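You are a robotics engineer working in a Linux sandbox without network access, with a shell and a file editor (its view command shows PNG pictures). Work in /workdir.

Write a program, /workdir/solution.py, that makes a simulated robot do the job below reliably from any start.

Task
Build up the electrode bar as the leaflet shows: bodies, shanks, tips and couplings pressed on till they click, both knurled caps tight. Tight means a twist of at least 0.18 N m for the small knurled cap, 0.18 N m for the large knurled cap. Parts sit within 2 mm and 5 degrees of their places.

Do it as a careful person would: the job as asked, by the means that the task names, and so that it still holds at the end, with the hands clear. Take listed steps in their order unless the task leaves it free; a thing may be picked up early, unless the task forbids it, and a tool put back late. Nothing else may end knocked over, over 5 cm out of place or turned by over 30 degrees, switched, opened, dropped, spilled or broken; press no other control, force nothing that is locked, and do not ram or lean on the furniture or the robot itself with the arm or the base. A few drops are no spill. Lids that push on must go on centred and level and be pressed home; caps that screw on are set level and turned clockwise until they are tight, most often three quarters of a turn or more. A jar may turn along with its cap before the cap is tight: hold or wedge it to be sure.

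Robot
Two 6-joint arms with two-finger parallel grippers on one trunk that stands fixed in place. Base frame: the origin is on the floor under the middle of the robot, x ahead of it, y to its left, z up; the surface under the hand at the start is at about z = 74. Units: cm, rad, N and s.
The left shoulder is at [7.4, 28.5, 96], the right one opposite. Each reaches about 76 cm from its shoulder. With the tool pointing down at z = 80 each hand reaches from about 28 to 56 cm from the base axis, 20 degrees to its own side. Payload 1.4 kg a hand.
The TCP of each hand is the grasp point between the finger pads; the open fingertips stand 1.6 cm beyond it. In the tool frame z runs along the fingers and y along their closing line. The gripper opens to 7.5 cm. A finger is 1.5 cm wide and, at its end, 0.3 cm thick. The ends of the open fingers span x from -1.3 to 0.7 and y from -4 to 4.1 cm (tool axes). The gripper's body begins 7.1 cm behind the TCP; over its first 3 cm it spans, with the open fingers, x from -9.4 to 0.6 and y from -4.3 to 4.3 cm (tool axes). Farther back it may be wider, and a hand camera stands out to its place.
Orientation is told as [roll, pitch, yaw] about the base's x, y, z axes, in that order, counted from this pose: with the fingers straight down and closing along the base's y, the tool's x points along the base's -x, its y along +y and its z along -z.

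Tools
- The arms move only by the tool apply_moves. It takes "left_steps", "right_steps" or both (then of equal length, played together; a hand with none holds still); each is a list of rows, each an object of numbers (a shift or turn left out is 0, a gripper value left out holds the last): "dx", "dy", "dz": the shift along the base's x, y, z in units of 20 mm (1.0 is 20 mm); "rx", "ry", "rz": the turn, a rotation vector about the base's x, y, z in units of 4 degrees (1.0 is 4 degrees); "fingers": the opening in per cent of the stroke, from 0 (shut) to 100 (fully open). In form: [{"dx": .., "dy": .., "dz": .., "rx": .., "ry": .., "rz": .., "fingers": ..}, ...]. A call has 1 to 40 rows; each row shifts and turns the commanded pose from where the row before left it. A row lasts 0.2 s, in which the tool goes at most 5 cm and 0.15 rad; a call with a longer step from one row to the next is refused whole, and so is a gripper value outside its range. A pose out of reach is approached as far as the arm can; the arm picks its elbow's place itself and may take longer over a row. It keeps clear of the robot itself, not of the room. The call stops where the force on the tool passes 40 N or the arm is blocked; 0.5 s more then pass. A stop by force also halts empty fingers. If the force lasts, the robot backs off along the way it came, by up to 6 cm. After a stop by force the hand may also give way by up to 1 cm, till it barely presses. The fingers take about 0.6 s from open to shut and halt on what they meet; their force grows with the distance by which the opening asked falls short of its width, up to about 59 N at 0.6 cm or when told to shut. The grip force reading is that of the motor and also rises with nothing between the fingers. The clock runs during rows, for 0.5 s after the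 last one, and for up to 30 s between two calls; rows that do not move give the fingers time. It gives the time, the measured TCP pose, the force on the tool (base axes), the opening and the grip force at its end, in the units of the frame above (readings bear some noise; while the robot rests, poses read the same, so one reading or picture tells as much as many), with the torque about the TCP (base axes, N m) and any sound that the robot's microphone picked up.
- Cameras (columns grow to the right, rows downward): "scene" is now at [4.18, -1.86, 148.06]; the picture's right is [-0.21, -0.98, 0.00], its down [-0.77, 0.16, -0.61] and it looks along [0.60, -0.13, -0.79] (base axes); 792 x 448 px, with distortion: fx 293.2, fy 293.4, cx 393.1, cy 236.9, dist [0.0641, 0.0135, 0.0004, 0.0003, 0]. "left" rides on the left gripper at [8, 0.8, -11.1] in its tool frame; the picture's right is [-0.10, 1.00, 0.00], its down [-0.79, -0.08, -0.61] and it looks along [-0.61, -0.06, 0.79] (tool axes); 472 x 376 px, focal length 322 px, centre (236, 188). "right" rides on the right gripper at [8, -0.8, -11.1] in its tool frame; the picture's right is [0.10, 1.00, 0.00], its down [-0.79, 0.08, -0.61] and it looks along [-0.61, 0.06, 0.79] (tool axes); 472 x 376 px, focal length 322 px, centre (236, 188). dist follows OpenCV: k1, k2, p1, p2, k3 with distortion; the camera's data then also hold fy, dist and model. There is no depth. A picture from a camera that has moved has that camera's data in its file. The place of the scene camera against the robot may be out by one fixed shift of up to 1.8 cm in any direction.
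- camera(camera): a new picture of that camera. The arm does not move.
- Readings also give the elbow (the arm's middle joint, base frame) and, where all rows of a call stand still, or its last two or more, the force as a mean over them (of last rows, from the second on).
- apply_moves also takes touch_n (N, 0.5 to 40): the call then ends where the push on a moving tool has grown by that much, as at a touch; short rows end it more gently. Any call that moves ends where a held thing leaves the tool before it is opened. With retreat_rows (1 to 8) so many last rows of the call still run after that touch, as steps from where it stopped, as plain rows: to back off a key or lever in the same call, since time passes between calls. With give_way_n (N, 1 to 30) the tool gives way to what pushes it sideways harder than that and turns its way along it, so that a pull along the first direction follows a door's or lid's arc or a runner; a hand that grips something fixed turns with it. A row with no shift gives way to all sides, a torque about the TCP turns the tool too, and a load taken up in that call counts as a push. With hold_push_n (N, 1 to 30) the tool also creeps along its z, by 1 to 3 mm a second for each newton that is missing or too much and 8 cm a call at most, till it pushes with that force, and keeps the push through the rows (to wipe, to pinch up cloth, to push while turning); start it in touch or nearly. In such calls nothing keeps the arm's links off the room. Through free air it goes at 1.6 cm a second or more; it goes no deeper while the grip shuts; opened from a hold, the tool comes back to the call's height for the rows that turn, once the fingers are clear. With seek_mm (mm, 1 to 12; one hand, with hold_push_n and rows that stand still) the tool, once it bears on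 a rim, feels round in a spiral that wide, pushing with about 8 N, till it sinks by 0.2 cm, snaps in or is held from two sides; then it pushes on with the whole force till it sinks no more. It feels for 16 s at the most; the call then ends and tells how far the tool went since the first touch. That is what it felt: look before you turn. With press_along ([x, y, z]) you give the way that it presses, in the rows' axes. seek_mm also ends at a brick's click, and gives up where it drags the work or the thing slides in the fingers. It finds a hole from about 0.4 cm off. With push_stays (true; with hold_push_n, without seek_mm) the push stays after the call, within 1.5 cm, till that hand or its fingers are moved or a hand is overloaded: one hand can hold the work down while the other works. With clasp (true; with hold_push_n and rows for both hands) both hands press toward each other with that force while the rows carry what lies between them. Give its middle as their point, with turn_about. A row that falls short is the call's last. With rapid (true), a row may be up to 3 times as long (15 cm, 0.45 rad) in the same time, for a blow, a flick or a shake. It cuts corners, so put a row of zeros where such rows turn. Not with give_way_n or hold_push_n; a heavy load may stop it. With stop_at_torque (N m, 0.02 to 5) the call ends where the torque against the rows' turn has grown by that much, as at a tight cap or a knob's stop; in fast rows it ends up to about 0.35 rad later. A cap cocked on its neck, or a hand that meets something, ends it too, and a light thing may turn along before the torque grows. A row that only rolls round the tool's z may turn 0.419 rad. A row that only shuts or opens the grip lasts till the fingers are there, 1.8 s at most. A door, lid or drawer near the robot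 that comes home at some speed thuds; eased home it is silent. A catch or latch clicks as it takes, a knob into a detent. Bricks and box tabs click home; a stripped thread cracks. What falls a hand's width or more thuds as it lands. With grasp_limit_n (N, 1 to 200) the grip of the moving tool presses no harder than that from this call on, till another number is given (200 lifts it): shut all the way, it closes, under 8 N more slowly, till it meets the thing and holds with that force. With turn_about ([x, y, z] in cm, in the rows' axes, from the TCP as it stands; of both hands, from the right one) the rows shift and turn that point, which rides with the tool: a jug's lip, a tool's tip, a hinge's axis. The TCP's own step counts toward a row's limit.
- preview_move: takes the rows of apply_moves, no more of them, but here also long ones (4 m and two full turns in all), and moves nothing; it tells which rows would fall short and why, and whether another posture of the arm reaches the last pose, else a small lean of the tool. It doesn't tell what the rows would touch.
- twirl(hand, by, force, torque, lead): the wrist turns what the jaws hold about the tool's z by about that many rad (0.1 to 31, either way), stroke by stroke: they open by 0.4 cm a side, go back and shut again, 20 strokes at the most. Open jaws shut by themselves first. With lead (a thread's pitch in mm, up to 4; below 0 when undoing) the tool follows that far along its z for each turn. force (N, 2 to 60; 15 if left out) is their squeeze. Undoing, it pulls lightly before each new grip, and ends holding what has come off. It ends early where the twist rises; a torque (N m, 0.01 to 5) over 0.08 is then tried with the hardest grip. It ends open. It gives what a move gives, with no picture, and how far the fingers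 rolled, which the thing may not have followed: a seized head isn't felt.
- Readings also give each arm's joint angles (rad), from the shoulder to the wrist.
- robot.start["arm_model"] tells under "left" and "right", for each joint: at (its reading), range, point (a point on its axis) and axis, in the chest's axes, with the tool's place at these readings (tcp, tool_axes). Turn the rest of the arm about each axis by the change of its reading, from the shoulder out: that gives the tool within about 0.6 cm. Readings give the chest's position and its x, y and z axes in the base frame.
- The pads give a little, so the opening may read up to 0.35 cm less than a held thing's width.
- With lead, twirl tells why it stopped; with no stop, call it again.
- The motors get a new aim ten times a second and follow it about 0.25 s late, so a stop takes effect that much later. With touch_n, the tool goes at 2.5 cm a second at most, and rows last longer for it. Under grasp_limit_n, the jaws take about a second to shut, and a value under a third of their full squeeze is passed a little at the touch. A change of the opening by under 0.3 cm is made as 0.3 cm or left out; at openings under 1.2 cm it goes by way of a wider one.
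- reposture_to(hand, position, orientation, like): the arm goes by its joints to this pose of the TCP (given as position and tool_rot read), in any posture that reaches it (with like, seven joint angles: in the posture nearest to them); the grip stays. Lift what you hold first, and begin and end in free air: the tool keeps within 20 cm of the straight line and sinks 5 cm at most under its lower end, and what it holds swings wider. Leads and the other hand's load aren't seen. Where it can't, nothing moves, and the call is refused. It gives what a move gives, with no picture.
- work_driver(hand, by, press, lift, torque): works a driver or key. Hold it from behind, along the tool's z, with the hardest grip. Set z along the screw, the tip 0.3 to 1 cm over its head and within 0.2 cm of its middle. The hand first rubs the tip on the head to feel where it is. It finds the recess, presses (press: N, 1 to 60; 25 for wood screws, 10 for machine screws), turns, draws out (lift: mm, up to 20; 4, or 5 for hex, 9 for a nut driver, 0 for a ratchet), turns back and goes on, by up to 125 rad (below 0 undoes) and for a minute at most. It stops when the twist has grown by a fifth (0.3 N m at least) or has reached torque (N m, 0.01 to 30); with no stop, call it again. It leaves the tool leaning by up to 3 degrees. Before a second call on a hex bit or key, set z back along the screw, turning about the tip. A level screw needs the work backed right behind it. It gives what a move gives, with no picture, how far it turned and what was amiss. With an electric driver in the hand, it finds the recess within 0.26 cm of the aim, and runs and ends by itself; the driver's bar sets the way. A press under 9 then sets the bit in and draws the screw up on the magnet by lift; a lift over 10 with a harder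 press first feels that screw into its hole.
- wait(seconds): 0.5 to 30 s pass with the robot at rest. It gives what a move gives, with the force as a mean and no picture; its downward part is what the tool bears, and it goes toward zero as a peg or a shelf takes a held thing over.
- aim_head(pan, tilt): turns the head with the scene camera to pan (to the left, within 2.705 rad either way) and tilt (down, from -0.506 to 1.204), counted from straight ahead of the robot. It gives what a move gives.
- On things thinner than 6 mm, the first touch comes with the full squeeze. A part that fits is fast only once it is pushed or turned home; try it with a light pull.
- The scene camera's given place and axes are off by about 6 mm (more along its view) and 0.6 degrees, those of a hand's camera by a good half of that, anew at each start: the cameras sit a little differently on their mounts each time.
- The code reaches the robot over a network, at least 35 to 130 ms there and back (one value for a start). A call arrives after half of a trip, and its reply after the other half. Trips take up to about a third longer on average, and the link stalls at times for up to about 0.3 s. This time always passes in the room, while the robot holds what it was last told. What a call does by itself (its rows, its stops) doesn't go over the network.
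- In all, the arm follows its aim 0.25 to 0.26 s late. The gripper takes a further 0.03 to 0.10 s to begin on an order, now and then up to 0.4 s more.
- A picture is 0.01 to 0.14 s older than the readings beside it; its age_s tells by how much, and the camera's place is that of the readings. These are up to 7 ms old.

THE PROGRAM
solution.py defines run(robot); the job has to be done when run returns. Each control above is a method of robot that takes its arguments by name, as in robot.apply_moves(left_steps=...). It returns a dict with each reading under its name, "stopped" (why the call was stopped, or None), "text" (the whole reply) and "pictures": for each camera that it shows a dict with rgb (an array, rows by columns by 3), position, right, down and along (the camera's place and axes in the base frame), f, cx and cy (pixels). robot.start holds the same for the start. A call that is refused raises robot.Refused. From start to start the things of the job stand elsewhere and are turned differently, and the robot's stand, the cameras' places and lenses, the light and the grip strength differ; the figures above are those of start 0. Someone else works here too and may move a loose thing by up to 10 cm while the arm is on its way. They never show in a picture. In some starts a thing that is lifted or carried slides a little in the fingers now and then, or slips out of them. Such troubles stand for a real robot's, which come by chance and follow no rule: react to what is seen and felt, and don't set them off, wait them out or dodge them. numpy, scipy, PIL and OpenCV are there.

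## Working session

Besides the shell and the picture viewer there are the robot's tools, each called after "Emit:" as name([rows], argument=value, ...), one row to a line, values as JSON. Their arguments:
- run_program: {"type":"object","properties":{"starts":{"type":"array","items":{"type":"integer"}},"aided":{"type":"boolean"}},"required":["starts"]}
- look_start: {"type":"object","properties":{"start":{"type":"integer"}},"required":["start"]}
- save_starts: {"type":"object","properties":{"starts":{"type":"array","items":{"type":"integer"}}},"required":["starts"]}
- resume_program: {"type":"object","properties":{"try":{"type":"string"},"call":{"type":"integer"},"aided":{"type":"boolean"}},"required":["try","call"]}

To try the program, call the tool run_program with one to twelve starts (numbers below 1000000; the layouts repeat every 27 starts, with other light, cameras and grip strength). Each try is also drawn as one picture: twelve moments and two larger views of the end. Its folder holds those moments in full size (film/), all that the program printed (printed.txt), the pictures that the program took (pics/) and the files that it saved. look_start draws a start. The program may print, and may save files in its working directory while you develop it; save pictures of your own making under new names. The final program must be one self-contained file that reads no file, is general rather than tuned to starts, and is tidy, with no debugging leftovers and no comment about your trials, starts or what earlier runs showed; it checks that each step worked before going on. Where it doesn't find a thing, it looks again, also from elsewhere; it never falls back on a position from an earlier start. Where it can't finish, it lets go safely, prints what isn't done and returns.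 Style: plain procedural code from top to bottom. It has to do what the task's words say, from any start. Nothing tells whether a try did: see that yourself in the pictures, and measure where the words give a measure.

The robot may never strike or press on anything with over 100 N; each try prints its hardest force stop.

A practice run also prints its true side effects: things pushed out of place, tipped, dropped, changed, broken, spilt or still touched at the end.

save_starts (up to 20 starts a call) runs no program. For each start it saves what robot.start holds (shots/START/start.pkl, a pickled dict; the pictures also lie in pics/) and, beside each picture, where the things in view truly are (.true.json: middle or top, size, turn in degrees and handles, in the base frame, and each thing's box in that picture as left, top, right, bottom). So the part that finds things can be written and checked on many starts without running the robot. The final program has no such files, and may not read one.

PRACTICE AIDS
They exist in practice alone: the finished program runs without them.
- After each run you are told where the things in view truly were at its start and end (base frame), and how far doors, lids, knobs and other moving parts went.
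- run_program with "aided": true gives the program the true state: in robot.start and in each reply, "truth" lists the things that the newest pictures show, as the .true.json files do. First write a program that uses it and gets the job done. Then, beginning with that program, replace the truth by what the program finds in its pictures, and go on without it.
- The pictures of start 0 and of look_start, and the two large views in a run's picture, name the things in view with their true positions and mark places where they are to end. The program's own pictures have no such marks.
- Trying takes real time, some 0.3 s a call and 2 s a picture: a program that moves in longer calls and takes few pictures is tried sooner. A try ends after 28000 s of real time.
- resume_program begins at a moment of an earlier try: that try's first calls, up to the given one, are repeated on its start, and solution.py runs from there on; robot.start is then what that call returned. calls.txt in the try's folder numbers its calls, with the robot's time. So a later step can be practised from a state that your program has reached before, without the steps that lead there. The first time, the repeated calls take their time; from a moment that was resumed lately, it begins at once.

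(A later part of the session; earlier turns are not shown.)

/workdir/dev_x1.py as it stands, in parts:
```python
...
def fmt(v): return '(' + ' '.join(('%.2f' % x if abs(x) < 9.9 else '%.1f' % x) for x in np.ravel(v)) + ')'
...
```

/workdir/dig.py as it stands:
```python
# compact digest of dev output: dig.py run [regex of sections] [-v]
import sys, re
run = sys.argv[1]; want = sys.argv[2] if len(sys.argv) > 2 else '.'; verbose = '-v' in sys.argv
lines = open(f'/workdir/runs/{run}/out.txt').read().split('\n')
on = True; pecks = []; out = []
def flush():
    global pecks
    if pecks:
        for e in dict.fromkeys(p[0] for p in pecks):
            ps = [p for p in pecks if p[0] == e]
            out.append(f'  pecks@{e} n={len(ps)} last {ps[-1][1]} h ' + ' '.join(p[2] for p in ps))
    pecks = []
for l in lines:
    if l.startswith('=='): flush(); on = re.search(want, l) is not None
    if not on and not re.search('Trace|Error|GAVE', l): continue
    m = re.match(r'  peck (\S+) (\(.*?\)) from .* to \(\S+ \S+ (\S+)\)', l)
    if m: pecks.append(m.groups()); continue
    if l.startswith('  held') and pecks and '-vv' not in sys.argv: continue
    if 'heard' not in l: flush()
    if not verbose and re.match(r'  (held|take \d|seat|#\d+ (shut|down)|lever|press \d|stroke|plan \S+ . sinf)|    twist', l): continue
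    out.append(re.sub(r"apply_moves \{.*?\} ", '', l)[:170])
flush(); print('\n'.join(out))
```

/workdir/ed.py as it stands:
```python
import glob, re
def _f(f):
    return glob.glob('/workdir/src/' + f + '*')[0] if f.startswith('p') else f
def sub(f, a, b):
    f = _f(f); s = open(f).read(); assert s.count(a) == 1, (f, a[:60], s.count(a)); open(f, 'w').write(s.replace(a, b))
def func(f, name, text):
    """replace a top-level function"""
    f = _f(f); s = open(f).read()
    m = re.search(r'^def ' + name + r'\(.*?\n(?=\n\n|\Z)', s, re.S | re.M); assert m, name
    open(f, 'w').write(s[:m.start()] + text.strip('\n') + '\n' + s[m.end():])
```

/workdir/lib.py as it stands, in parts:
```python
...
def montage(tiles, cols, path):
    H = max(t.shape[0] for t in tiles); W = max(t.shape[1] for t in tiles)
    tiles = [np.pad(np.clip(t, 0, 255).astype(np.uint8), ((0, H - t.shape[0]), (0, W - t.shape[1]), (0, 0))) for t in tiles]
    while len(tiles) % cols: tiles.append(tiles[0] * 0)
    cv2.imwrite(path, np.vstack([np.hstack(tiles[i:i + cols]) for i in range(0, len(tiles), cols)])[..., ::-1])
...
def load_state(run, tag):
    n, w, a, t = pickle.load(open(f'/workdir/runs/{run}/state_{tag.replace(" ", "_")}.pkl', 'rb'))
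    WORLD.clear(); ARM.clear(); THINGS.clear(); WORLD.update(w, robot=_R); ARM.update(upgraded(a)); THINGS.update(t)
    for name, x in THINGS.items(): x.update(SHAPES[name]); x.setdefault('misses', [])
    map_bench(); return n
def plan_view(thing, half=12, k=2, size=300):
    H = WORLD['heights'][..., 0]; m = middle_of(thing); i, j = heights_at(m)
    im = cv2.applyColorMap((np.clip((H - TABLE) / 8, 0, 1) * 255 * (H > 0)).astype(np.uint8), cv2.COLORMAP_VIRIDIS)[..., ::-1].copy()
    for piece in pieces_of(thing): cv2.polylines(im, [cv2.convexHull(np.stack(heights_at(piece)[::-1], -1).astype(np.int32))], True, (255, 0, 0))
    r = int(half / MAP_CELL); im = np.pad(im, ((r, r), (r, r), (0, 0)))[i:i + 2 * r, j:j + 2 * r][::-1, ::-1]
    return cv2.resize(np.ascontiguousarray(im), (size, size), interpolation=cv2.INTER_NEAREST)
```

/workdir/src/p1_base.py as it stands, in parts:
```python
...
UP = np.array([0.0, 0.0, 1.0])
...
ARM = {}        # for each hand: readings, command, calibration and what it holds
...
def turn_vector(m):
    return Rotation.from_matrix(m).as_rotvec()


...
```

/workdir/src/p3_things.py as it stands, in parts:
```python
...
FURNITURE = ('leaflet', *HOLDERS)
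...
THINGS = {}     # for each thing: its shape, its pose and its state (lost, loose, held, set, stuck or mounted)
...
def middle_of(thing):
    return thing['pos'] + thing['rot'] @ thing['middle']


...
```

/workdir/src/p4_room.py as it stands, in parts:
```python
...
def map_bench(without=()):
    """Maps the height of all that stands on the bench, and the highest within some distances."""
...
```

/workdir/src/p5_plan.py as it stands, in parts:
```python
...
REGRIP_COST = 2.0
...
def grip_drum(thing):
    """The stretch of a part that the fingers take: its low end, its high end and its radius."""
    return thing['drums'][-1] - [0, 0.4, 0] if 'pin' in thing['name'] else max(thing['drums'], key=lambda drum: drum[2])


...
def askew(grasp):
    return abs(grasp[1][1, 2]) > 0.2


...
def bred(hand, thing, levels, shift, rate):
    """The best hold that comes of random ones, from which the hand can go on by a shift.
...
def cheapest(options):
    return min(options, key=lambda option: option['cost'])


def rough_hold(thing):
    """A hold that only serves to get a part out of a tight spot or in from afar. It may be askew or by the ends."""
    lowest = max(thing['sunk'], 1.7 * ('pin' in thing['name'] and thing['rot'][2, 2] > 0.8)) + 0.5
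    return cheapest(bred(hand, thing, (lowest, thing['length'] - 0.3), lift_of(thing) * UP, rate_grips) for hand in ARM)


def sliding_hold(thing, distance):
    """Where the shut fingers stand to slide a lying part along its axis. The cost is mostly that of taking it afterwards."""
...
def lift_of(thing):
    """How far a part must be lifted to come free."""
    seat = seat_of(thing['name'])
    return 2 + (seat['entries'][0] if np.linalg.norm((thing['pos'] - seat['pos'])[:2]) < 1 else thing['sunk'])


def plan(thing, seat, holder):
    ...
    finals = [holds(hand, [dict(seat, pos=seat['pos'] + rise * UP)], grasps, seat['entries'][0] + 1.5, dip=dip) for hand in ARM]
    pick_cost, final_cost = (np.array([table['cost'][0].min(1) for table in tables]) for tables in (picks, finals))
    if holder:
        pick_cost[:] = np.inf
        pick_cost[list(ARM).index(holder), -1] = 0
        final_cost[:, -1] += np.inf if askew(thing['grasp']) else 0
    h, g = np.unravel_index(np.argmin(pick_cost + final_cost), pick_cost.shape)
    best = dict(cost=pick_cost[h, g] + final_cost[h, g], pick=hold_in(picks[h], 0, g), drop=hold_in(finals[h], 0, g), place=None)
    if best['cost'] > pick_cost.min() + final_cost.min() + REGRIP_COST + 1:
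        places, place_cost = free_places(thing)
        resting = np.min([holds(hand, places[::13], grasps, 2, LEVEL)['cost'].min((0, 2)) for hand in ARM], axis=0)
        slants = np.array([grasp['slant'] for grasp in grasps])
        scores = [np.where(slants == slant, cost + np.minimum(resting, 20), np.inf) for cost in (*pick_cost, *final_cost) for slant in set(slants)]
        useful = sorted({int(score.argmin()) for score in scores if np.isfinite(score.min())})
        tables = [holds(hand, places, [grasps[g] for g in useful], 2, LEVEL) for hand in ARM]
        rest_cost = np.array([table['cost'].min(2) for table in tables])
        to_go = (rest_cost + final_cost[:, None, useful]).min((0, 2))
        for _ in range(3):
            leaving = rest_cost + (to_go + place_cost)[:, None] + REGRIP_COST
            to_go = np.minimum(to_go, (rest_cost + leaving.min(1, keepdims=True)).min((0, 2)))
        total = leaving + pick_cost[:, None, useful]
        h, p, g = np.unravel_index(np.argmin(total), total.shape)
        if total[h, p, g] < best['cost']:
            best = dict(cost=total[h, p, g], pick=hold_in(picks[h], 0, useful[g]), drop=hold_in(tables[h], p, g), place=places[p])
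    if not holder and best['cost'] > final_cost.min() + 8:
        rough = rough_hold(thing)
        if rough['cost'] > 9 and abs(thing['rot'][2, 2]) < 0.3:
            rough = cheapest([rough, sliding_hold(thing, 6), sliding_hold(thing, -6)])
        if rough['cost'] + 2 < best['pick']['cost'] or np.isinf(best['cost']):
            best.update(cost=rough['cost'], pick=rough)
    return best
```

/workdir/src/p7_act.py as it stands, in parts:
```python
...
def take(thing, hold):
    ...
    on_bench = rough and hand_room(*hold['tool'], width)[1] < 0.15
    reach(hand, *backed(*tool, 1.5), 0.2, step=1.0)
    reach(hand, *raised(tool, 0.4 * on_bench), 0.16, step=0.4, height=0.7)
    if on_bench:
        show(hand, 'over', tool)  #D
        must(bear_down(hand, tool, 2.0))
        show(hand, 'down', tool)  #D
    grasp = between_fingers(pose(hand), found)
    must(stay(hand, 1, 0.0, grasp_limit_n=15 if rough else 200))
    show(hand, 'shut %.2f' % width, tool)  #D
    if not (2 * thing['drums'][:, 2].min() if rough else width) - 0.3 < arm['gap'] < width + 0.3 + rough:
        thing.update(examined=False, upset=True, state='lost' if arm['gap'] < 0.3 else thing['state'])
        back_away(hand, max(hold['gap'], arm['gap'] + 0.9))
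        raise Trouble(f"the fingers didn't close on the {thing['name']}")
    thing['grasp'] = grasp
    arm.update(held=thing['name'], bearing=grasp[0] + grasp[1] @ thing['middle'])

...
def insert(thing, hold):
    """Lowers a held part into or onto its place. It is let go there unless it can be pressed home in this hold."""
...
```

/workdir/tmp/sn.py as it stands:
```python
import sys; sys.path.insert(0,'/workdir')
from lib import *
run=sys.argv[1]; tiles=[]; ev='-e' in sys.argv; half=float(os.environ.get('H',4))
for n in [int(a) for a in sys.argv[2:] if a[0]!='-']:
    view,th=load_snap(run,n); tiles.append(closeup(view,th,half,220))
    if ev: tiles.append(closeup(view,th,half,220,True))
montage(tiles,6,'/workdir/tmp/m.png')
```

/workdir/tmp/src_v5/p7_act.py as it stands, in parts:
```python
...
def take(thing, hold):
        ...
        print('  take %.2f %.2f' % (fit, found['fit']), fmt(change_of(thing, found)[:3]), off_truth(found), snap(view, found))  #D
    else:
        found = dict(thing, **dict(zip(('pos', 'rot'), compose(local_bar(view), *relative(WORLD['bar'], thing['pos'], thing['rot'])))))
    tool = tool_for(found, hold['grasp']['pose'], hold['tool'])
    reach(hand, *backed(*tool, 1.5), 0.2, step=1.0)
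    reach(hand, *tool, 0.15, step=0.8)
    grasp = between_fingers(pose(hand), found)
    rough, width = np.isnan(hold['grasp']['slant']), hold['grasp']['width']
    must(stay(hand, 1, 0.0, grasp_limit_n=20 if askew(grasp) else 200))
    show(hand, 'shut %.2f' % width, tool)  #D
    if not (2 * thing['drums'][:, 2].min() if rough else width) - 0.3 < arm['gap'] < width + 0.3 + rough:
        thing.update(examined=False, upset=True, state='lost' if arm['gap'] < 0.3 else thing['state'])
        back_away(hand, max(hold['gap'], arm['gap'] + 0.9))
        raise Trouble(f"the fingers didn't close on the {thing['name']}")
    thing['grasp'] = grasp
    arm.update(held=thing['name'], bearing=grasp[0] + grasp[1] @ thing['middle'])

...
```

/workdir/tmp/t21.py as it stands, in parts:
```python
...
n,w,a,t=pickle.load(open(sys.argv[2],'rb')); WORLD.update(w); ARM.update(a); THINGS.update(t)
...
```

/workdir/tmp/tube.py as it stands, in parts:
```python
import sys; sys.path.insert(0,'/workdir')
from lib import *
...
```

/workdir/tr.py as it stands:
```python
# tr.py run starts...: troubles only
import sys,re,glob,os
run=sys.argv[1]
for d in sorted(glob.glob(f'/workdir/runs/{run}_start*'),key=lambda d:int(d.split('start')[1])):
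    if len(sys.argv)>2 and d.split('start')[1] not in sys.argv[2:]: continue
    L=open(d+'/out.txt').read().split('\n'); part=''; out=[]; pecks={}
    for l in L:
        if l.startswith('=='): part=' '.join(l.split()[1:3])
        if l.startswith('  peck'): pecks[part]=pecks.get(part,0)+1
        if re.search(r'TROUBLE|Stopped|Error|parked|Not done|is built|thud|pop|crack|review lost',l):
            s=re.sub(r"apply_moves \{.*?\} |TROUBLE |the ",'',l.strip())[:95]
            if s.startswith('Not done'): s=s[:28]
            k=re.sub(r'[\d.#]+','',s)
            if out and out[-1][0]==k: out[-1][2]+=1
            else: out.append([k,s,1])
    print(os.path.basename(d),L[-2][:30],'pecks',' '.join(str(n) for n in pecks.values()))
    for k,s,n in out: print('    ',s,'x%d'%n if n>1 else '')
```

```bash
cd /workdir && cat > /tmp/e1.py <<'EOF'
import sys; sys.path.insert(0,'/workdir')
from ed import *
sub('p5', """    if best['cost'] > pick_cost.min() + final_cost.min() + REGRIP_COST + 1:
""", """    onward = final_cost.min()
    if best['cost'] > pick_cost.min() + onward + REGRIP_COST + 1:
""")
sub('p5', """        total = leaving + pick_cost[:, None, useful]
""", """        total, onward = leaving + pick_cost[:, None, useful], (to_go + place_cost).min()
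""")
sub('p5', """    if not holder and best['cost'] > final_cost.min() + 8:
""", """    if not holder and best['cost'] > onward + 8:
""")
sub('p5', """        if rough['cost'] + 2 < best['pick']['cost'] or np.isinf(best['cost']):
""", """        if rough['cost'] + onward + REGRIP_COST + 3 < best['cost']:
""")
func('p5', 'rough_hold', '''
def rough_hold(thing):
    """A hold that only serves to get a part out of a tight spot or in from afar. It may be askew or by the ends."""
    low, high, _ = grip_drum(thing)
    levels = max(low, thing['sunk']) + 0.4, high - 0.4
    return cheapest(bred(hand, thing, levels, lift_of(thing) * UP, rate_grips) for hand in ARM)
''')
sub('p7', "grasp_limit_n=15 if rough else 200", "grasp_limit_n=20 if askew(grasp) else 200")
EOF
python3 /tmp/e1.py && cat tmp/tube.py tmp/l7.py tmp/heldstat.py && cat lib.py | head -80
```

```text
import sys; sys.path.insert(0,'/workdir')
from lib import *
for run in sys.argv[1:]:
  for n,prev in (('long tube','large cap'),('short tube','long tube')):
    load_state(run,prev); WORLD['failed']=[]; t=THINGS[n]
    print(run,fmt(WORLD['bar'][0][:2]),n,described(plan(t,seat_of(n),None)))
    for yaw in (0,90):
        t.update(placed(t,np.array([36,-9,74.35]),about(2,np.radians(yaw))@about(1,np.pi/2)))
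        map_bench([n]); pl,c=free_places(t); t.update(placed(t,middle_of(pl[0]),t['rot']))
        print('    lying',fmt(middle_of(t)),described(plan(t,seat_of(n),None)))
import sys; sys.path.insert(0,'/workdir'); sys.path.insert(0,'/workdir/tmp')
from why import *
prep('033_start7'); n='short shank'; t=THINGS[n]
for m in STEPS:
    if m==n: break
    THINGS[m].update(seat_of(m),state='mounted')
H=THINGS['black holder']; h0=H['pos'].copy()
def case(x,y,yaw,dh=0):
    t.update(placed(t,np.array([x,y,75.07]),about(2,np.radians(yaw))@about(1,np.pi/2))); H['pos']=h0+[dh,0,0]
    map_bench([n]); print((x,y,yaw,dh),end=''); shifting_hold('left',t)
case(74.2,35.9,-91)
for x in (73,72,71.3): case(x,35.9,-91)
for y in (29,32,40,44): case(74.2,y,-91)
for yaw in (-70,-50,-30,-110,-130): case(74.2,35.9,yaw)
for yaw in (-70,-50,-110,-130): case(73.2,35.9,yaw)
for dh in (-2,-4): case(74.2,35.9,-91,dh)
import sys,re,glob,numpy as np,collections
S=collections.defaultdict(list)
for f in sorted(glob.glob(f'runs/{sys.argv[1]}_*/out.txt')):
    sec=None; run=f.split('/')[1]; last=None
    for l in open(f):
        if l.startswith('=='): sec=' '.join(l.split()[1:3])
        m=re.match(r'  held ([\d.]+) \((.*?)\) (\S+)deg T\[(\S+) (\S+) (\S+) t(\d+)/(\d+)\] #(\d+)',l)
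        if m:
            fit=float(m[1]); ch=np.linalg.norm([float(x) for x in m[2].split()]); e=np.linalg.norm([float(m[i]) for i in (4,5,6)]); dt=abs(int(m[7])-int(m[8])); dt=min(dt,abs(180-int(m[7])-int(m[8])))
            S[sec].append(fit)
            if (fit<0.62 or ch>0.45 or dt>7 or e>1.0) and last!=(run,sec): print(run,sec,l.strip()); last=(run,sec)
for k,v in S.items(): print(k,len(v),np.percentile(v,[0,5,25,50]).round(2))
# offline helpers: load the sources and replay logs
import glob, pickle, json, os, sys
import numpy as np, cv2
np.set_printoptions(precision=2, suppress=True, linewidth=200)
for _f in sorted(glob.glob('/workdir/src/p*.py')):
    exec(compile(open(_f).read(), _f, 'exec'))
def records(run):
    out = []
    with open(f'/workdir/runs/{run}/log.pkl', 'rb') as f:
        while True:
            try: out.append(pickle.load(f))
            except EOFError: return out
def reset(start):
    ARM.clear(); WORLD.clear(); WORLD['clicks'] = 0; WORLD['popped'] = False
    for hand in SIDE:
        ARM[hand] = dict(offset=np.zeros(6), base=(np.zeros(3), np.eye(3)), slack=np.zeros(6), mount=nominal_mount(hand), sightings=[], calibrated=False, held=None)
    note(start)
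    for hand in SIDE: ARM[hand]['command'] = ARM[hand]['read']
def layout(n):
    things = {}
    for f in glob.glob(f'/workdir/shots/{n}/pics/*.true.json'):
        for t in json.load(open(f))['things']: things[(t['name'], tuple(t['centre']))] = t
    return list(things.values())
def montage(tiles, cols, path):
    H = max(t.shape[0] for t in tiles); W = max(t.shape[1] for t in tiles)
    tiles = [np.pad(np.clip(t, 0, 255).astype(np.uint8), ((0, H - t.shape[0]), (0, W - t.shape[1]), (0, 0))) for t in tiles]
    while len(tiles) % cols: tiles.append(tiles[0] * 0)
    cv2.imwrite(path, np.vstack([np.hstack(tiles[i:i + cols]) for i in range(0, len(tiles), cols)])[..., ::-1])
def replay_survey(run, hands=('right', 'left')):
    R = records(run); reset(R[0][2]); views = []
    for hand in SIDE: fit_mount(hand, [make_view(hand, R[0][2]['pictures'][hand])])
    for i, (name, k, r) in enumerate(R[1:], 1):
        note(r)
        if name != 'camera': continue
        v = make_view(k['camera'], r['pictures'][k['camera']]); v['n'] = i; v['raw'] = r['pictures'][k['camera']]['rgb']; views.append(v)
        if v['name'] == 'scene': find_bar(v); continue
        if v['name'] not in hands: continue
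        own = [u for u in views if u['name'] == v['name']]
        if len(own) <= 4:
            sight_bar(v, arm_mask(v, 6)); calibrate()
            if len(own) == 4: fit_mount(v['name'], own); ARM[v['name']]['calibrated'] = True; calibrate()
    for v in views: place_view(v)
    return views
def part_axis(t):
    a, b = np.radians(t['yaw']), np.radians(t['tilt'])
    return np.array([-np.cos(a) * np.sin(b), -np.sin(a) * np.sin(b), np.cos(b)])
def fresh_things():
    THINGS.clear()
    for name, shape in SHAPES.items(): THINGS[name] = dict(shape, name=name, state='lost', pos=np.zeros(3), rot=np.eye(3), sunk=0.0)
def short_name(n):
    w = n.split()
    return 'tip' if w[-1] == 'tip' else w[0] + ' ' + w[-1]
def drawn(view, things=None, k=1):
    im = cv2.resize(np.clip(view.get('raw', view['image']), 0, 255).astype(np.uint8), None, fx=k, fy=k, interpolation=cv2.INTER_CUBIC)
    for t in things if things is not None else THINGS.values():
        if t['state'] == 'lost' or not in_picture(view, middle_of(t), 5): continue
        px = (outline(view, t)[1] + .5) * k - .5
        for p in px: cv2.circle(im, (int(round(p[0])), int(round(p[1]))), 0, (255, 0, 255), 1)
    return im if view['name'] == 'scene' else np.ascontiguousarray(im[::-1, ::-1])
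def compare(truth):
    for t in THINGS.values():
        c = [u for u in truth if short_name(u['name']) == short_name(t['name'])]
        if t['state'] == 'lost': print(f"{t['name']:14s} LOST", [u['centre'] for u in c]); continue
        m = middle_of(t); u = min(c, key=lambda u: np.linalg.norm(u['centre'] - m)) if c else None
        print(f"{t['name']:14s} {m} fit {t['fit']:.2f} seen {t['seen']:.2f} axis {t['rot'][:,2]}", '' if u is None else f"err {m - u['centre']} dir {t['rot'][:,2] @ part_axis(u):.2f}")
def replay006(n, skip=1):
    L = pickle.load(open(f'/workdir/runs/006_start{n}/log.pkl', 'rb')); S = pickle.load(open(f'/workdir/shots/{n}/start.pkl', 'rb'))
    reset(S); views = []
    WORLD['bar'] = (np.array([46.8, -12, 74.]), about(2, -0.03))
    for d in L:
        note(d['r'])
        v = make_view(d['cam'], d['pic']); v['raw'] = d['pic']['rgb']; views.append(v)
    views = [v for v in views if v['name'] != 'scene']
    for h in SIDE: fit_mount(h, [v for v in views if v['name'] == h][::3])
    for v in views[::skip]:
        place_view(v); c = sight_bar(v, arm_mask(v, 6)); v['cam'] = c; calibrate()
        if len(ARM[v['name']]['sightings']) >= 4: ARM[v['name']]['calibrated'] = True
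    for v in views: place_view(v)
    return views
def true_thing(t):
```

```bash
cd /workdir && python3 dig.py 037_start34 'short shank' | head -70; python3 dig.py 037_start32 'large body' | head -60
```

```text
  resync r (0.06 -1.09 2.39 -1.29 0.21 0.13) (0.06 -1.09 2.39 -1.29 0.21 0.13) bend 42 44
  resync r (0.18 1.22 -2.67 1.51 -0.05 0.33) (0.21 1.20 -2.73 1.55 -0.09 0.25) bend 52 50
  resync r (-0.09 -2.48 4.80 -2.66 -0.29 -0.17) (-0.09 -2.48 4.80 -2.66 -0.29 -0.17) bend 24 60
  resync r (0.74 0.47 -0.30 0.05 0.32 0.69) (0.68 0.52 -0.35 0.10 0.21 0.64) bend 104 66
  resync r (-0.73 0.34 -0.19 -0.09 -0.14 -0.91) (-0.73 0.34 -0.19 -0.09 -0.14 -0.91) bend 94 83
  resync r (-0.09 1.21 -2.21 1.25 0.23 0.29) (-0.09 1.31 -2.51 1.45 0.23 0.29) bend 31 88
left 4 (-0.30 0.80 -0.03 -4.71 -1.92 -2.40) (0.25 -0.53) (8.02 0.73 -11.0)
right 4 (0.21 1.08 -0.10 1.29 0.68 -7.60) (-0.13 -0.69) (8.07 -0.58 -10.5)
bar (53.0 4.19 74.0) (0.00 0.00 -0.27) lost []
== short shank t 1397.7
  resync l (0.33 -3.41 5.23 -2.96 -0.13 0.37) (0.36 -3.39 5.07 -2.82 -0.11 0.39) bend 29 904
  examine (74.9 36.4 75.1) fit 0.83 seen 1.00 lead 0.19 T[0.72 0.46 -0.03 t90/90] #907
  bred rate_grips left cost 19.9 reach 0.25 room -0.12 depth 0.11 width 2.4 (-39.3 50.3 26.2) (5.26 0.38 0.11)
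  bred rate_pushes left cost 28.0 reach -0.08 room -0.13 depth 0.10 width 0.0 (104.4 6.64 -45.8) (-2.00 0.39 0.10)
  bred rate_grips left cost 4.0 reach 0.33 room 0.38 depth 0.42 width 5.7 (6.69 55.9 -5.98) (1.48 0.33 0.24)
  bred rate_pushes left cost 13.9 reach 0.17 room -0.01 depth 0.11 width 0.0 (-99.6 0.22 45.3) (7.56 0.39 0.11)
  bred rate_grips left cost 11.9 reach 0.32 room 0.08 depth 0.14 width 2.3 (65.8 34.5 -45.8) (1.82 0.21 0.14)
  plan 19.9 l snan l7.6 c19.9 yaw-100 -> l s0 l4.5 cinf yaw-0 
  #910 behind err (0.01 -0.16 -0.02) 0.4deg gap 0.0
  #911 slid err (0.44 -0.83 0.45) 1.5deg gap 0.0
  resync l (-0.21 0.41 -1.58 1.30 0.11 -0.48) (-0.21 0.37 -1.46 1.22 0.11 -0.49) bend 25 915
  examine (75.2 41.3 75.1) fit 0.67 seen 1.00 lead 0.12 T[0.82 0.40 -0.03 t90/90] #918
  bred rate_grips left cost 14.9 reach 0.23 room 0.02 depth 0.19 width 2.0 (67.8 35.0 -45.8) (5.03 0.16 0.19)
  bred rate_pushes left cost 42.2 reach 0.05 room -0.57 depth 0.10 width 0.0 (-31.1 52.7 31.2) (-2.00 0.36 0.10)
  bred rate_grips left cost 7.2 reach 0.43 room 0.42 depth 0.40 width 2.7 (-36.0 51.3 41.8) (0.50 0.04 0.40)
  bred rate_pushes left cost 47.1 reach 0.36 room -0.85 depth 0.10 width 0.0 (-21.2 56.1 33.4) (7.56 0.36 0.10)
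  bred rate_grips left cost 29.6 reach 0.37 room -0.46 depth 0.17 width 1.6 (89.7 13.7 -45.8) (0.50 -0.08 0.17)
  plan 14.9 l snan l5.0 c14.9 yaw95 -> l s0 l4.5 cinf yaw-0 
  #926 over err (-0.04 -0.14 0.42) 0.5deg gap 2.8
   !! #929 t=1465.8 ['stopped in row 5 (left hand): the held thing left the tool; the commanded pose is now the measured one']
  TROUBLE stopped in row 5 (left hand): the held thing left the tool; the commanded pose is now the measured one 929
  examine (77.7 40.7 75.1) fit 0.84 seen 1.00 lead 0.22 T[0.86 0.25 -0.03 t90/90] #935
  bred rate_grips left cost 58.7 reach 0.35 room -1.01 depth 0.18 width 2.5 (-30.6 53.0 40.2) (5.26 0.32 0.18)
  bred rate_grips left cost 30.5 reach 0.14 room -0.30 depth 0.15 width 1.9 (-91.6 6.92 45.8) (5.23 0.10 0.15)
  bred rate_pushes left cost 121.3 reach -0.26 room -1.77 depth 0.10 width 0.0 (-27.7 58.0 45.8) (7.56 -0.22 0.10)
  plan inf l snan l5.3 cinf yaw-71 -> l s0 l4.5 cinf yaw-0 
  TROUBLE there is no way to bring the short shank to its place 935
  bred rate_grips left cost 56.0 reach 0.34 room -0.94 depth 0.11 width 2.5 (-27.6 54.4 38.1) (5.26 0.39 0.12)
  bred rate_grips left cost 31.9 reach 0.27 room -0.50 depth 0.35 width 1.4 (-105.7 -3.57 45.8) (5.26 0.03 0.35)
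  bred rate_pushes left cost 112.9 reach -0.29 room -1.57 depth 0.10 width 0.0 (44.5 57.4 -45.8) (7.56 0.04 0.10)
  plan inf l snan l5.3 cinf yaw-68 -> l s0 l4.5 cinf yaw-0 
  TROUBLE there is no way to bring the short shank to its place 935
  bred rate_grips left cost 60.7 reach 0.34 room -1.06 depth 0.23 width 2.6 (-33.3 52.1 41.4) (5.21 0.24 0.23)
  bred rate_grips left cost 30.6 reach -0.11 room -0.11 depth 0.10 width 3.8 (23.3 54.5 -14.4) (4.15 0.34 0.10)
  plan inf l snan l5.2 cinf yaw-74 -> l s0 l4.5 cinf yaw-0 
  TROUBLE there is no way to bring the short shank to its place 935
  bred rate_grips left cost 59.8 reach 0.34 room -1.03 depth 0.17 width 2.5 (-31.0 51.9 41.2) (5.26 0.27 0.17)
  bred rate_grips left cost 31.7 reach 0.35 room -0.48 depth 0.11 width 1.5 (-104.9 -6.74 45.8) (5.24 -0.04 0.11)
  bred rate_pushes left cost 128.4 reach -0.24 room -1.85 depth 0.14 width 0.0 (42.1 58.8 -45.8) (7.56 -0.03 0.14)
  plan inf l snan l5.3 cinf yaw-71 -> l s0 l4.5 cinf yaw-0 
  TROUBLE there is no way to bring the short shank to its place 935
  bred rate_grips left cost 60.1 reach 0.22 room -0.94 depth 0.10 width 3.0 (-25.3 54.2 35.6) (5.24 0.10 0.10)
  bred rate_grips left cost 31.0 reach 0.31 room -0.49 depth 0.25 width 1.4 (-105.2 -4.76 45.8) (5.22 0.08 0.25)
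  bred rate_pushes left cost 95.7 reach -0.28 room -1.36 depth 0.10 width 0.0 (-29.4 57.5 45.8) (7.56 0.32 0.10)
  plan inf l snan l5.2 cinf yaw-64 -> l s0 l4.5 cinf yaw-0 
  TROUBLE there is no way to bring the short shank to its place 935
  bred rate_grips left cost 56.1 reach 0.33 room -0.93 depth 0.10 width 2.5 (-26.7 54.1 38.2) (5.26 0.40 0.10)
  bred rate_grips left cost 30.3 reach 0.35 room -0.48 depth 0.19 width 1.4 (-105.1 -4.89 45.8) (5.23 0.30 0.19)
  bred rate_pushes left cost 108.9 reach -0.30 room -1.57 depth 0.13 width 0.0 (-27.9 57.7 45.8) (7.56 0.03 0.13)
  plan inf l snan l5.3 cinf yaw-67 -> l s0 l4.5 cinf yaw-0 
  TROUBLE there is no way to bring the short shank to its place 935
  bred rate_grips left cost 57.0 reach 0.34 room -0.96 depth 0.13 width 2.3 (-34.5 53.8 39.1) (5.26 0.36 0.13)
  bred rate_grips left cost 31.0 reach 0.36 room -0.49 depth 0.16 width 1.4 (-105.9 -4.79 45.8) (5.26 0.34 0.23)
  bred rate_pushes left cost 111.3 reach -0.29 room -1.60 depth 0.10 width 0.0 (-26.0 57.8 45.4) (7.56 -0.01 0.10)
  plan inf l snan l5.3 cinf yaw-75 -> l s0 l4.5 cinf yaw-0 
  TROUBLE there is no way to bring the short shank to its place 935
  bred rate_grips left cost 58.4 reach 0.22 room -0.94 depth 0.20 width 2.5 (-29.3 53.2 37.9) (5.26 0.30 0.23)
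  bred rate_grips left cost 30.5 reach 0.14 room -0.32 depth 0.21 width 1.5 (-91.2 9.13 45.8) (5.26 0.26 0.21)
  bred rate_pushes left cost 120.0 reach -0.29 room -1.74 depth 0.10 width 0.0 (-26.3 57.5 45.8) (7.56 -0.35 0.10)
  plan inf l snan l5.3 cinf yaw-69 -> l s0 l4.5 cinf yaw-0 
left 4 (0.13 0.84 -0.22 0.55 -0.35 -2.25) (0.28 -0.63) (7.92 0.48 -10.9)
right 4 (-0.20 0.86 0.08 -0.24 -2.01 2.32) (-0.09 -0.55) (8.23 -0.77 -10.9)
bar (48.0 8.92 74.0) (0.00 0.00 0.02) lost []
== large body t 206.8
  examine (47.9 -12.1 75.7) fit 0.80 seen 0.91 lead 0.54 T[-0.09 -0.15 -0.03 t90/90] #135
  examine (47.9 -12.0 75.7) fit 0.86 seen 0.91 lead 0.60 T[-0.07 -0.12 -0.02 t90/90] #138
  bred rate_grips left cost 0.5 reach 1.53 room 0.68 depth 0.59 width 3.4 (7.08 54.8 1.14) (3.97 -0.34 0.60)
  bred rate_grips right cost 0.6 reach 1.47 room 0.68 depth 0.62 width 3.4 (6.59 39.2 3.15) (4.06 -0.65 0.98)
  plan 0.5 l snan l4.0 c0.5 yaw5 -> l s55 l3.8 c3.0 yaw0 
  #145 over err (-0.02 0.02 0.34) 0.2deg gap 4.11
  pecks@1.6 n=18 last (-0.45 -0.26) h 1.17 1.17 1.19 1.23 1.25 1.23 1.21 1.29 1.28 1.25 1.16 1.30 1.26 1.20 1.24 1.27 1.28 1.07
  in (0.33 0.25 1.02) F (-5.30 6.00 2.30)
   !! #274 t=408.5 ['heard: thud']
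  left T[50.36 -11.38 72.46 t0/99]
  over (0.07 0.09 0.19 0.10 0.12 0.12 0.24 0.19) 1.00 (-0.01 -0.01 -0.01) T[64.86 -8.18 72.46 t0/90] #278
  TROUBLE the large body isn't between the fingers 278
  over (0.12 0.13 0.18 0.16 0.13 0.13 0.24 0.19) 1.00 (0.00 -0.01 -0.00) T[64.86 -8.18 72.46 t0/90] #279
  over (0.00 0.00 0.00 0.00 0.00 0.00 0.01 0.12) 1.00 (0.00 0.00 0.00) T[64.86 -8.18 72.46 t0/90] #283
  over (0.08 0.09 0.04 0.21 0.08 0.15 0.15 0.12) 0.72 (0.02 -0.00 0.02) T[64.86 -8.18 72.46 t0/90] #286
  resync l (0.39 -1.23 2.01 -0.84 0.13 0.52) (0.34 -1.12 1.82 -0.68 0.05 0.49) bend 41 288
  over (0.08 0.13 0.07 0.13 0.10 0.11 0.09 0.18) 0.65 (0.01 0.00 0.00) T[64.86 -8.18 72.46 t0/90] #291
  TROUBLE the large body isn't down in its place 291
  review lost small bush T[1.08 -7.08 0.70 t0/90] #297
  TROUBLE the large body is nowhere to be seen 349
  resync l (-0.09 -1.16 2.57 -1.29 -0.02 0.03) (-0.10 -1.07 2.54 -1.22 -0.00 0.07) bend 22 378
  TROUBLE the large body is nowhere to be seen 406
  resync l (0.07 1.72 -3.79 2.53 0.06 0.46) (0.07 1.73 -3.77 2.51 0.06 0.46) bend 24 435
  TROUBLE the large body is nowhere to be seen 463
  resync l (-0.48 1.19 -2.28 1.46 0.26 -0.34) (-0.45 1.07 -2.05 1.27 0.34 -0.31) bend 35 466
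  resync l (0.74 -0.10 0.51 -0.37 0.49 0.59) (0.63 -0.10 0.52 -0.37 0.49 0.60) bend 74 471
  resync l (-0.50 0.06 0.40 -0.46 -0.03 -0.92) (-0.50 0.08 0.37 -0.45 -0.03 -0.92) bend 97 496
  TROUBLE the large body is nowhere to be seen 527
  resync l (0.73 -0.49 0.83 -0.04 0.33 0.85) (0.72 -0.51 0.85 -0.04 0.33 0.83) bend 88 539
  resync r (0.14 -1.09 2.16 -1.22 0.08 0.26) (0.08 -1.15 2.22 -1.21 0.07 0.20) bend 33 578
  TROUBLE the large body is nowhere to be seen 587
  resync l (-0.63 -1.71 2.54 -0.80 0.10 -0.25) (-0.64 -1.70 2.52 -0.78 0.10 -0.27) bend 35 591
  resync l (0.69 0.67 -0.62 -0.02 0.40 0.69) (0.67 0.71 -0.78 0.12 0.50 0.64) bend 74 596
  resync r (-0.23 0.67 -1.50 0.71 -0.27 -0.11) (-0.20 0.75 -1.66 0.84 -0.15 -0.07) bend 29 637
  resync r (0.18 1.15 -0.94 -0.16 -0.13 -0.24) (0.22 1.14 -0.95 -0.13 -0.15 -0.21) bend 73 645
  TROUBLE the large body is nowhere to be seen 651
  resync r (-0.77 -0.34 -0.02 0.22 -0.07 -0.56) (-0.79 -0.32 -0.04 0.22 -0.07 -0.57) bend 89 653
  resync l (0.11 -1.27 1.83 -0.44 -0.17 0.02) (0.14 -1.37 2.02 -0.63 -0.11 0.03) bend 47 667
  resync l (-0.05 1.59 -2.86 1.03 0.09 -0.24) (-0.05 1.59 -2.83 1.00 0.09 -0.24) bend 25 681
  resync r (-0.20 0.37 -1.53 1.32 -0.20 -0.11) (-0.21 0.41 -1.59 1.35 -0.20 -0.11) bend 39 702
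  resync r (0.14 -1.07 2.45 -1.71 0.22 0.06) (-0.02 -1.17 2.63 -1.87 0.12 0.03) bend 38 713
  TROUBLE the large body is nowhere to be seen 719
Stopped: the large body is nowhere to be seen
Not done: large body, small bush, large bush, small pin, large pin, small cap, large cap, long tube, short tube, long shank, short shank, first tip, second tip, blue coup
```

```bash
cd /workdir && python3 tmp/sn.py 037_start34 907 918 935 && cat tmp/why.py | head -40; ls runs/037_start34/pics | wc -l; python3 dig.py 037_start34 'short shank' -v | sed -n 1,30p | cut -c1-170
```

```text
import sys; sys.path.insert(0,'/workdir')
from lib import *
import time
def prep(run):
    load_state(run,'survey'); WORLD['failed']=[]
    truth=all_truth(run,80)
    for n in STEPS:
        t=THINGS[n]; t.setdefault('upset',False)
        c=[u for u in truth if short_name(u['name'])==short_name(n)]
        ok=t['state']!='lost' and c and min(np.linalg.norm(middle_of(t)-u['centre']) for u in c)<2
        if not ok and c and 'tip' not in n: t.update(true_thing(c[0]),name=n)
def why(t):
    map_bench([t['name']]); G=grasps_of(t); out=[]
    for hand in ARM:
        frames = axis_frame(t['rot'][:, 2])[None,None,None] @ about(2, ALL_ROUND)
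        shift, spin = (np.array(column)[:, None] for column in zip(*(inverted(*g['pose']) for g in G)))
        pos, rot = compose((t['pos'][None,None,None], frames), shift, spin)
        pos=pos.reshape(-1,3); rot=rot.reshape(-1,3,3)
        ok=(rot[:,2,2]<-0.3)&(np.abs(rot[:,2,1])<0.6); pos,rot=pos[ok],rot[ok]
        usual=(rot[:,2,2]<-0.5)&(np.abs(rot[:,2,1])<0.4)
        e=ease(hand,pos,rot); e2=ease(hand,pos+lift_of(t)*UP,rot)
        gap=max(2*grip_drum(t)[2]+0.7,1.3)
        th,be=hand_room(pos,rot,gap)
        r=(e>0)&(e2>-.1)
        f=lambda m,v: '%.2f'%v[m].max() if m.any() else '-'
        out.append(f"{hand[0]}: ease {f(usual,e)} reach n={(usual&r).sum()} bench {f(usual&r,be)} things|bench {f(usual&r&(be>0),th)} | ease|room {f(usual&(be>0)&(th>0),e)} wide {f((be>0)&(th>0),e)}")
    return out
if __name__=='__main__':
  tiles=[]
  for run in sys.argv[1:]:
    prep(run)
    for n in STEPS:
        t=THINGS[n]
        if t['state']!='lost':
            map_bench([n]); G=grasps_of(t)
            c=min(holds(h,[t],G,lift_of(t))['cost'].min() for h in ARM)
            if c>5:
                t0=time.time(); print([round(shifting_hold(h,t)['cost'],1) for h in ARM], round(time.time()-t0,1))
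                print(run,n,fmt(middle_of(t)),'axis',fmt(t['rot'][:,2]),'%.1f'%c,'bar',fmt(WORLD['bar'][0][:2]))
                im=plan_view(t,14,size=240); cv2.putText(im,run[4:]+' '+n,(2,10),0,.4,(255,255,0),1); tiles.append(im)
258
  resync r (0.06 -1.09 2.39 -1.29 0.21 0.13) (0.06 -1.09 2.39 -1.29 0.21 0.13) bend 42 44
  resync r (0.18 1.22 -2.67 1.51 -0.05 0.33) (0.21 1.20 -2.73 1.55 -0.09 0.25) bend 52 50
  resync r (-0.09 -2.48 4.80 -2.66 -0.29 -0.17) (-0.09 -2.48 4.80 -2.66 -0.29 -0.17) bend 24 60
  resync r (0.74 0.47 -0.30 0.05 0.32 0.69) (0.68 0.52 -0.35 0.10 0.21 0.64) bend 104 66
  resync r (-0.73 0.34 -0.19 -0.09 -0.14 -0.91) (-0.73 0.34 -0.19 -0.09 -0.14 -0.91) bend 94 83
  resync r (-0.09 1.21 -2.21 1.25 0.23 0.29) (-0.09 1.31 -2.51 1.45 0.23 0.29) bend 31 88
left 4 (-0.30 0.80 -0.03 -4.71 -1.92 -2.40) (0.25 -0.53) (8.02 0.73 -11.0)
right 4 (0.21 1.08 -0.10 1.29 0.68 -7.60) (-0.13 -0.69) (8.07 -0.58 -10.5)
bar (53.0 4.19 74.0) (0.00 0.00 -0.27) lost []
== short shank t 1397.7
  resync l (0.33 -3.41 5.23 -2.96 -0.13 0.37) (0.36 -3.39 5.07 -2.82 -0.11 0.39) bend 29 904
  examine (74.9 36.4 75.1) fit 0.83 seen 1.00 lead 0.19 T[0.72 0.46 -0.03 t90/90] #907
  bred rate_grips left cost 19.9 reach 0.25 room -0.12 depth 0.11 width 2.4 (-39.3 50.3 26.2) (5.26 0.38 0.11)
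  bred rate_pushes left cost 28.0 reach -0.08 room -0.13 depth 0.10 width 0.0 (104.4 6.64 -45.8) (-2.00 0.39 0.10)
  bred rate_grips left cost 4.0 reach 0.33 room 0.38 depth 0.42 width 5.7 (6.69 55.9 -5.98) (1.48 0.33 0.24)
  bred rate_pushes left cost 13.9 reach 0.17 room -0.01 depth 0.11 width 0.0 (-99.6 0.22 45.3) (7.56 0.39 0.11)
  bred rate_grips left cost 11.9 reach 0.32 room 0.08 depth 0.14 width 2.3 (65.8 34.5 -45.8) (1.82 0.21 0.14)
  plan 19.9 l snan l7.6 c19.9 yaw-100 -> l s0 l4.5 cinf yaw-0 
  #910 behind err (0.01 -0.16 -0.02) 0.4deg gap 0.0
  #911 slid err (0.44 -0.83 0.45) 1.5deg gap 0.0
  resync l (-0.21 0.41 -1.58 1.30 0.11 -0.48) (-0.21 0.37 -1.46 1.22 0.11 -0.49) bend 25 915
  examine (75.2 41.3 75.1) fit 0.67 seen 1.00 lead 0.12 T[0.82 0.40 -0.03 t90/90] #918
  bred rate_grips left cost 14.9 reach 0.23 room 0.02 depth 0.19 width 2.0 (67.8 35.0 -45.8) (5.03 0.16 0.19)
  bred rate_pushes left cost 42.2 reach 0.05 room -0.57 depth 0.10 width 0.0 (-31.1 52.7 31.2) (-2.00 0.36 0.10)
  bred rate_grips left cost 7.2 reach 0.43 room 0.42 depth 0.40 width 2.7 (-36.0 51.3 41.8) (0.50 0.04 0.40)
  bred rate_pushes left cost 47.1 reach 0.36 room -0.85 depth 0.10 width 0.0 (-21.2 56.1 33.4) (7.56 0.36 0.10)
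  bred rate_grips left cost 29.6 reach 0.37 room -0.46 depth 0.17 width 1.6 (89.7 13.7 -45.8) (0.50 -0.08 0.17)
  plan 14.9 l snan l5.0 c14.9 yaw95 -> l s0 l4.5 cinf yaw-0 
  take 0.67 0.73 (-0.11 0.30 -0.11) T[0.70 0.70 -0.14 t89/90] #922
  #926 over err (-0.04 -0.14 0.42) 0.5deg gap 2.8
```

View /workdir/tmp/m.png

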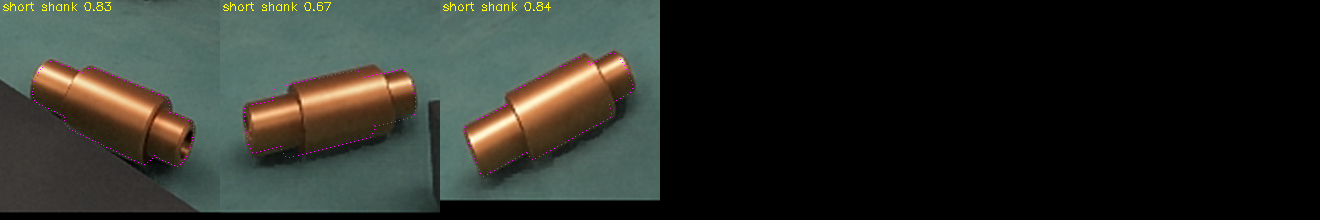

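```bash
cd /workdir && sed -n 80,140p lib.py | grep -n "^def " ; cat > tmp/a.py <<'EOF'
import sys; sys.path.insert(0,'/workdir')
from lib import *
load_state('037_start34','long shank'); t=THINGS['short shank']
print(fmt(middle_of(t)), fmt(t['rot'][:,2]))
for n in FURNITURE: print(n, fmt(THINGS[n]['pos']), fmt(np.degrees(turn_vector(THINGS[n]['rot']))))
map_bench()
montage([plan_view(t,25,size=500)],1,'tmp/m.png')
EOF
python3 tmp/a.py
```

```text
1:def true_thing(t):
6:def closeup(view, thing, half=4.0, size=200, ev=False):
16:def load_snap(run, n):
28:def with_bar(view, camera, k=2, things=()):
34:def survey_views(run):
57:def all_truth(run, upto=None):
(74.7 36.2 75.1) (-0.02 -1.00 0.00)
leaflet (77.9 4.15 87.1) (1.28 29.8 -4.84)
white holder (60.0 -28.0 75.3) (-0.02 0.05 107.6)
black holder (61.5 36.3 75.4) (-0.08 0.03 77.4)
```

View /workdir/tmp/m.png

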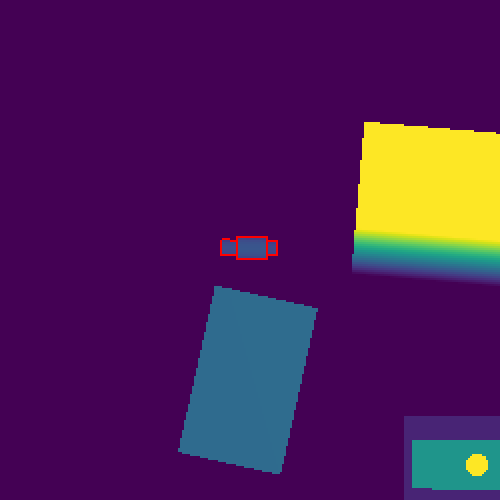

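View /workdir/shots/7/pics/000_scene.png

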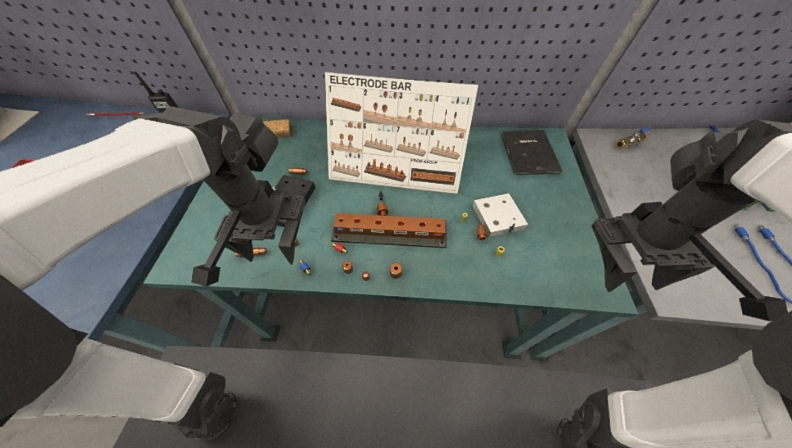

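```bash
cd /workdir && cat > tmp/instat.py <<'EOF'
import sys,re,glob,numpy as np,collections
S=collections.defaultdict(list)
for r in sys.argv[1:]:
  for f in sorted(glob.glob(f'runs/{r}_*/out.txt')):
    sec=None
    for l in open(f):
        if l.startswith('=='): sec=' '.join(l.split()[1:3])
        m=re.match(r'  in \((\S+) (\S+) (\S+)\)',l)
        if m: S[sec].append(float(m[3]))
for k,v in S.items(): print(k,' '.join('%.2f'%x for x in sorted(v)))
EOF
python3 tmp/instat.py 037 033; python3 tr.py 037 28 30 37 38 42 44 18 19 | grep -v resync | cut -c1-220
```

```text
small body -0.20 -0.19 -0.17 -0.09 -0.08 -0.03 -0.00 0.04 0.04 0.06 0.07 0.08 0.09 0.10 0.12 0.12 0.13 0.15 0.16 0.20 0.25 0.30 0.51 0.54 0.63
large body -0.13 -0.07 -0.07 0.03 0.03 0.03 0.04 0.06 0.07 0.07 0.07 0.08 0.09 0.09 0.10 0.10 0.12 0.13 0.13 0.19 0.23 0.47 0.52 1.02
small bush -0.02 0.00 0.04 0.07 0.13 0.13 0.15 0.23 0.30 0.30 0.31 0.33 0.34 0.36 0.37 0.40 0.40 0.44 0.44 0.44 0.45 0.50 0.51
large bush -0.12 -0.07 -0.06 0.13 0.14 0.18 0.19 0.21 0.23 0.26 0.26 0.27 0.30 0.30 0.38 0.39 0.41 0.43 0.44 0.44 0.49 1.22
small pin -0.15 -0.09 -0.09 -0.05 -0.04 -0.04 0.00 0.00 -0.00 0.02 0.03 0.03 0.03 0.05 0.06 0.10 0.10 0.14 0.19 0.31 0.34 0.41
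large pin -0.24 -0.20 -0.18 -0.16 -0.12 -0.05 -0.04 -0.03 -0.02 -0.01 -0.00 0.01 0.03 0.04 0.05 0.05 0.06 0.07 0.08 0.08 0.10 0.15
small cap -0.06 0.01 0.02 0.02 0.05 0.06 0.08 0.10 0.11 0.12 0.14 0.14 0.17 0.18 0.18 0.22 0.28 0.28 0.29 0.30 0.31 0.35
large cap -0.11 -0.07 -0.03 -0.01 -0.01 0.02 0.04 0.04 0.05 0.05 0.06 0.09 0.11 0.11 0.11 0.14 0.15 0.15 0.16 0.16 0.17
long tube -0.12 -0.09 -0.08 -0.06 -0.02 0.02 0.03 0.05 0.06 0.06 0.07 0.14 0.14 0.15 0.22 0.22 0.22 0.27 0.35 0.35 0.60
short tube -0.15 -0.14 -0.13 -0.12 -0.10 -0.08 -0.08 -0.06 -0.02 0.00 0.01 0.03 0.03 0.08 0.08 0.09 0.12 0.15 0.53
long shank -0.12 0.05 0.06 0.13 0.13 0.16 0.16 0.26 0.28 0.29 0.31 0.31 0.32 0.37 0.37 0.43 0.53 0.80
short shank -0.02 0.03 0.04 0.05 0.09 0.10 0.12 0.13 0.14 0.17 0.42 0.42 0.46 0.66 1.01
first tip -0.02 0.04 0.05 0.12 0.20 0.21 0.21 0.22 0.23 0.29 0.38 0.38 0.44 0.52 0.70
second tip -0.24 0.21 0.22 0.23 0.26 0.27 0.29 0.30 0.34 0.34 0.39 0.42 0.46 0.49 0.59
blue coupling 0.01 0.10 0.17 0.19 0.20 0.22 0.23 0.23 0.25 0.27 0.29 0.31 0.35 0.41 0.59
red coupling -0.04 0.02 0.05 0.07 0.09 0.09 0.13 0.14 0.15 0.15 0.16 0.23 0.25 0.32
037_start18 real 2233 cpu 69 pecks 1 2 7 2 1 2 2 2 2 2 2 4 3 2 2 2
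     The electrode bar is built. 
037_start19 real 2556 cpu 77 pecks 2 2 1 11 1 1 2 2 2 2 4 7 2 3 2 2
     The electrode bar is built. 
037_start28 real 2881 cpu 76 pecks 2 1 27 1 1 1 2 2 2 5 7 8 2 2 2 2
     fingers didn't close on blue coupling 1262 
     The electrode bar is built. 
037_start30 real 3932 cpu 88 pecks 2 4 2 1 1 1 2 2 2 2 4 3 2 2 30 33
     blue coupling isn't between fingers 1225 
     blue coupling isn't down in its place 1236 
     red coupling doesn't go in 1652 
     The electrode bar is built. 
037_start37 real 2500 cpu 79 pecks 2 4 2 4 1 1 2 2 2 2 3 9 2 2 3 2
     stopped in row 10 (left hand): held thing left tool; commanded pose is now measured one 112 
     short shank isn't between fingers 750 
     The electrode bar is built. 
037_start38 real 2211 cpu 59 pecks 13 2 2 1 1 1 2 2 2 2 4 11 2 2 2 2
     The electrode bar is built. 
037_start42 real 2938 cpu 68 pecks 1 1 16 12 1 3 2 2 4 10 4 5 4 2 2 2
     stopped in row 5 (left hand): held thing left tool; commanded pose is now measured one 483 
     !! #1209 t=1877.8 ['heard: pop'] 
     The electrode bar is built. 
037_start44 real 2441 cpu 86 pecks 1 1 1 6 1 2 2 2 2 2 3 5 2 2 2 2
     stopped in row 11 (left hand): arm was blocked; commanded pose is now measured one 1009 x2
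     fingers didn't close on red coupling 1063 
     The electrode bar is built. 
```

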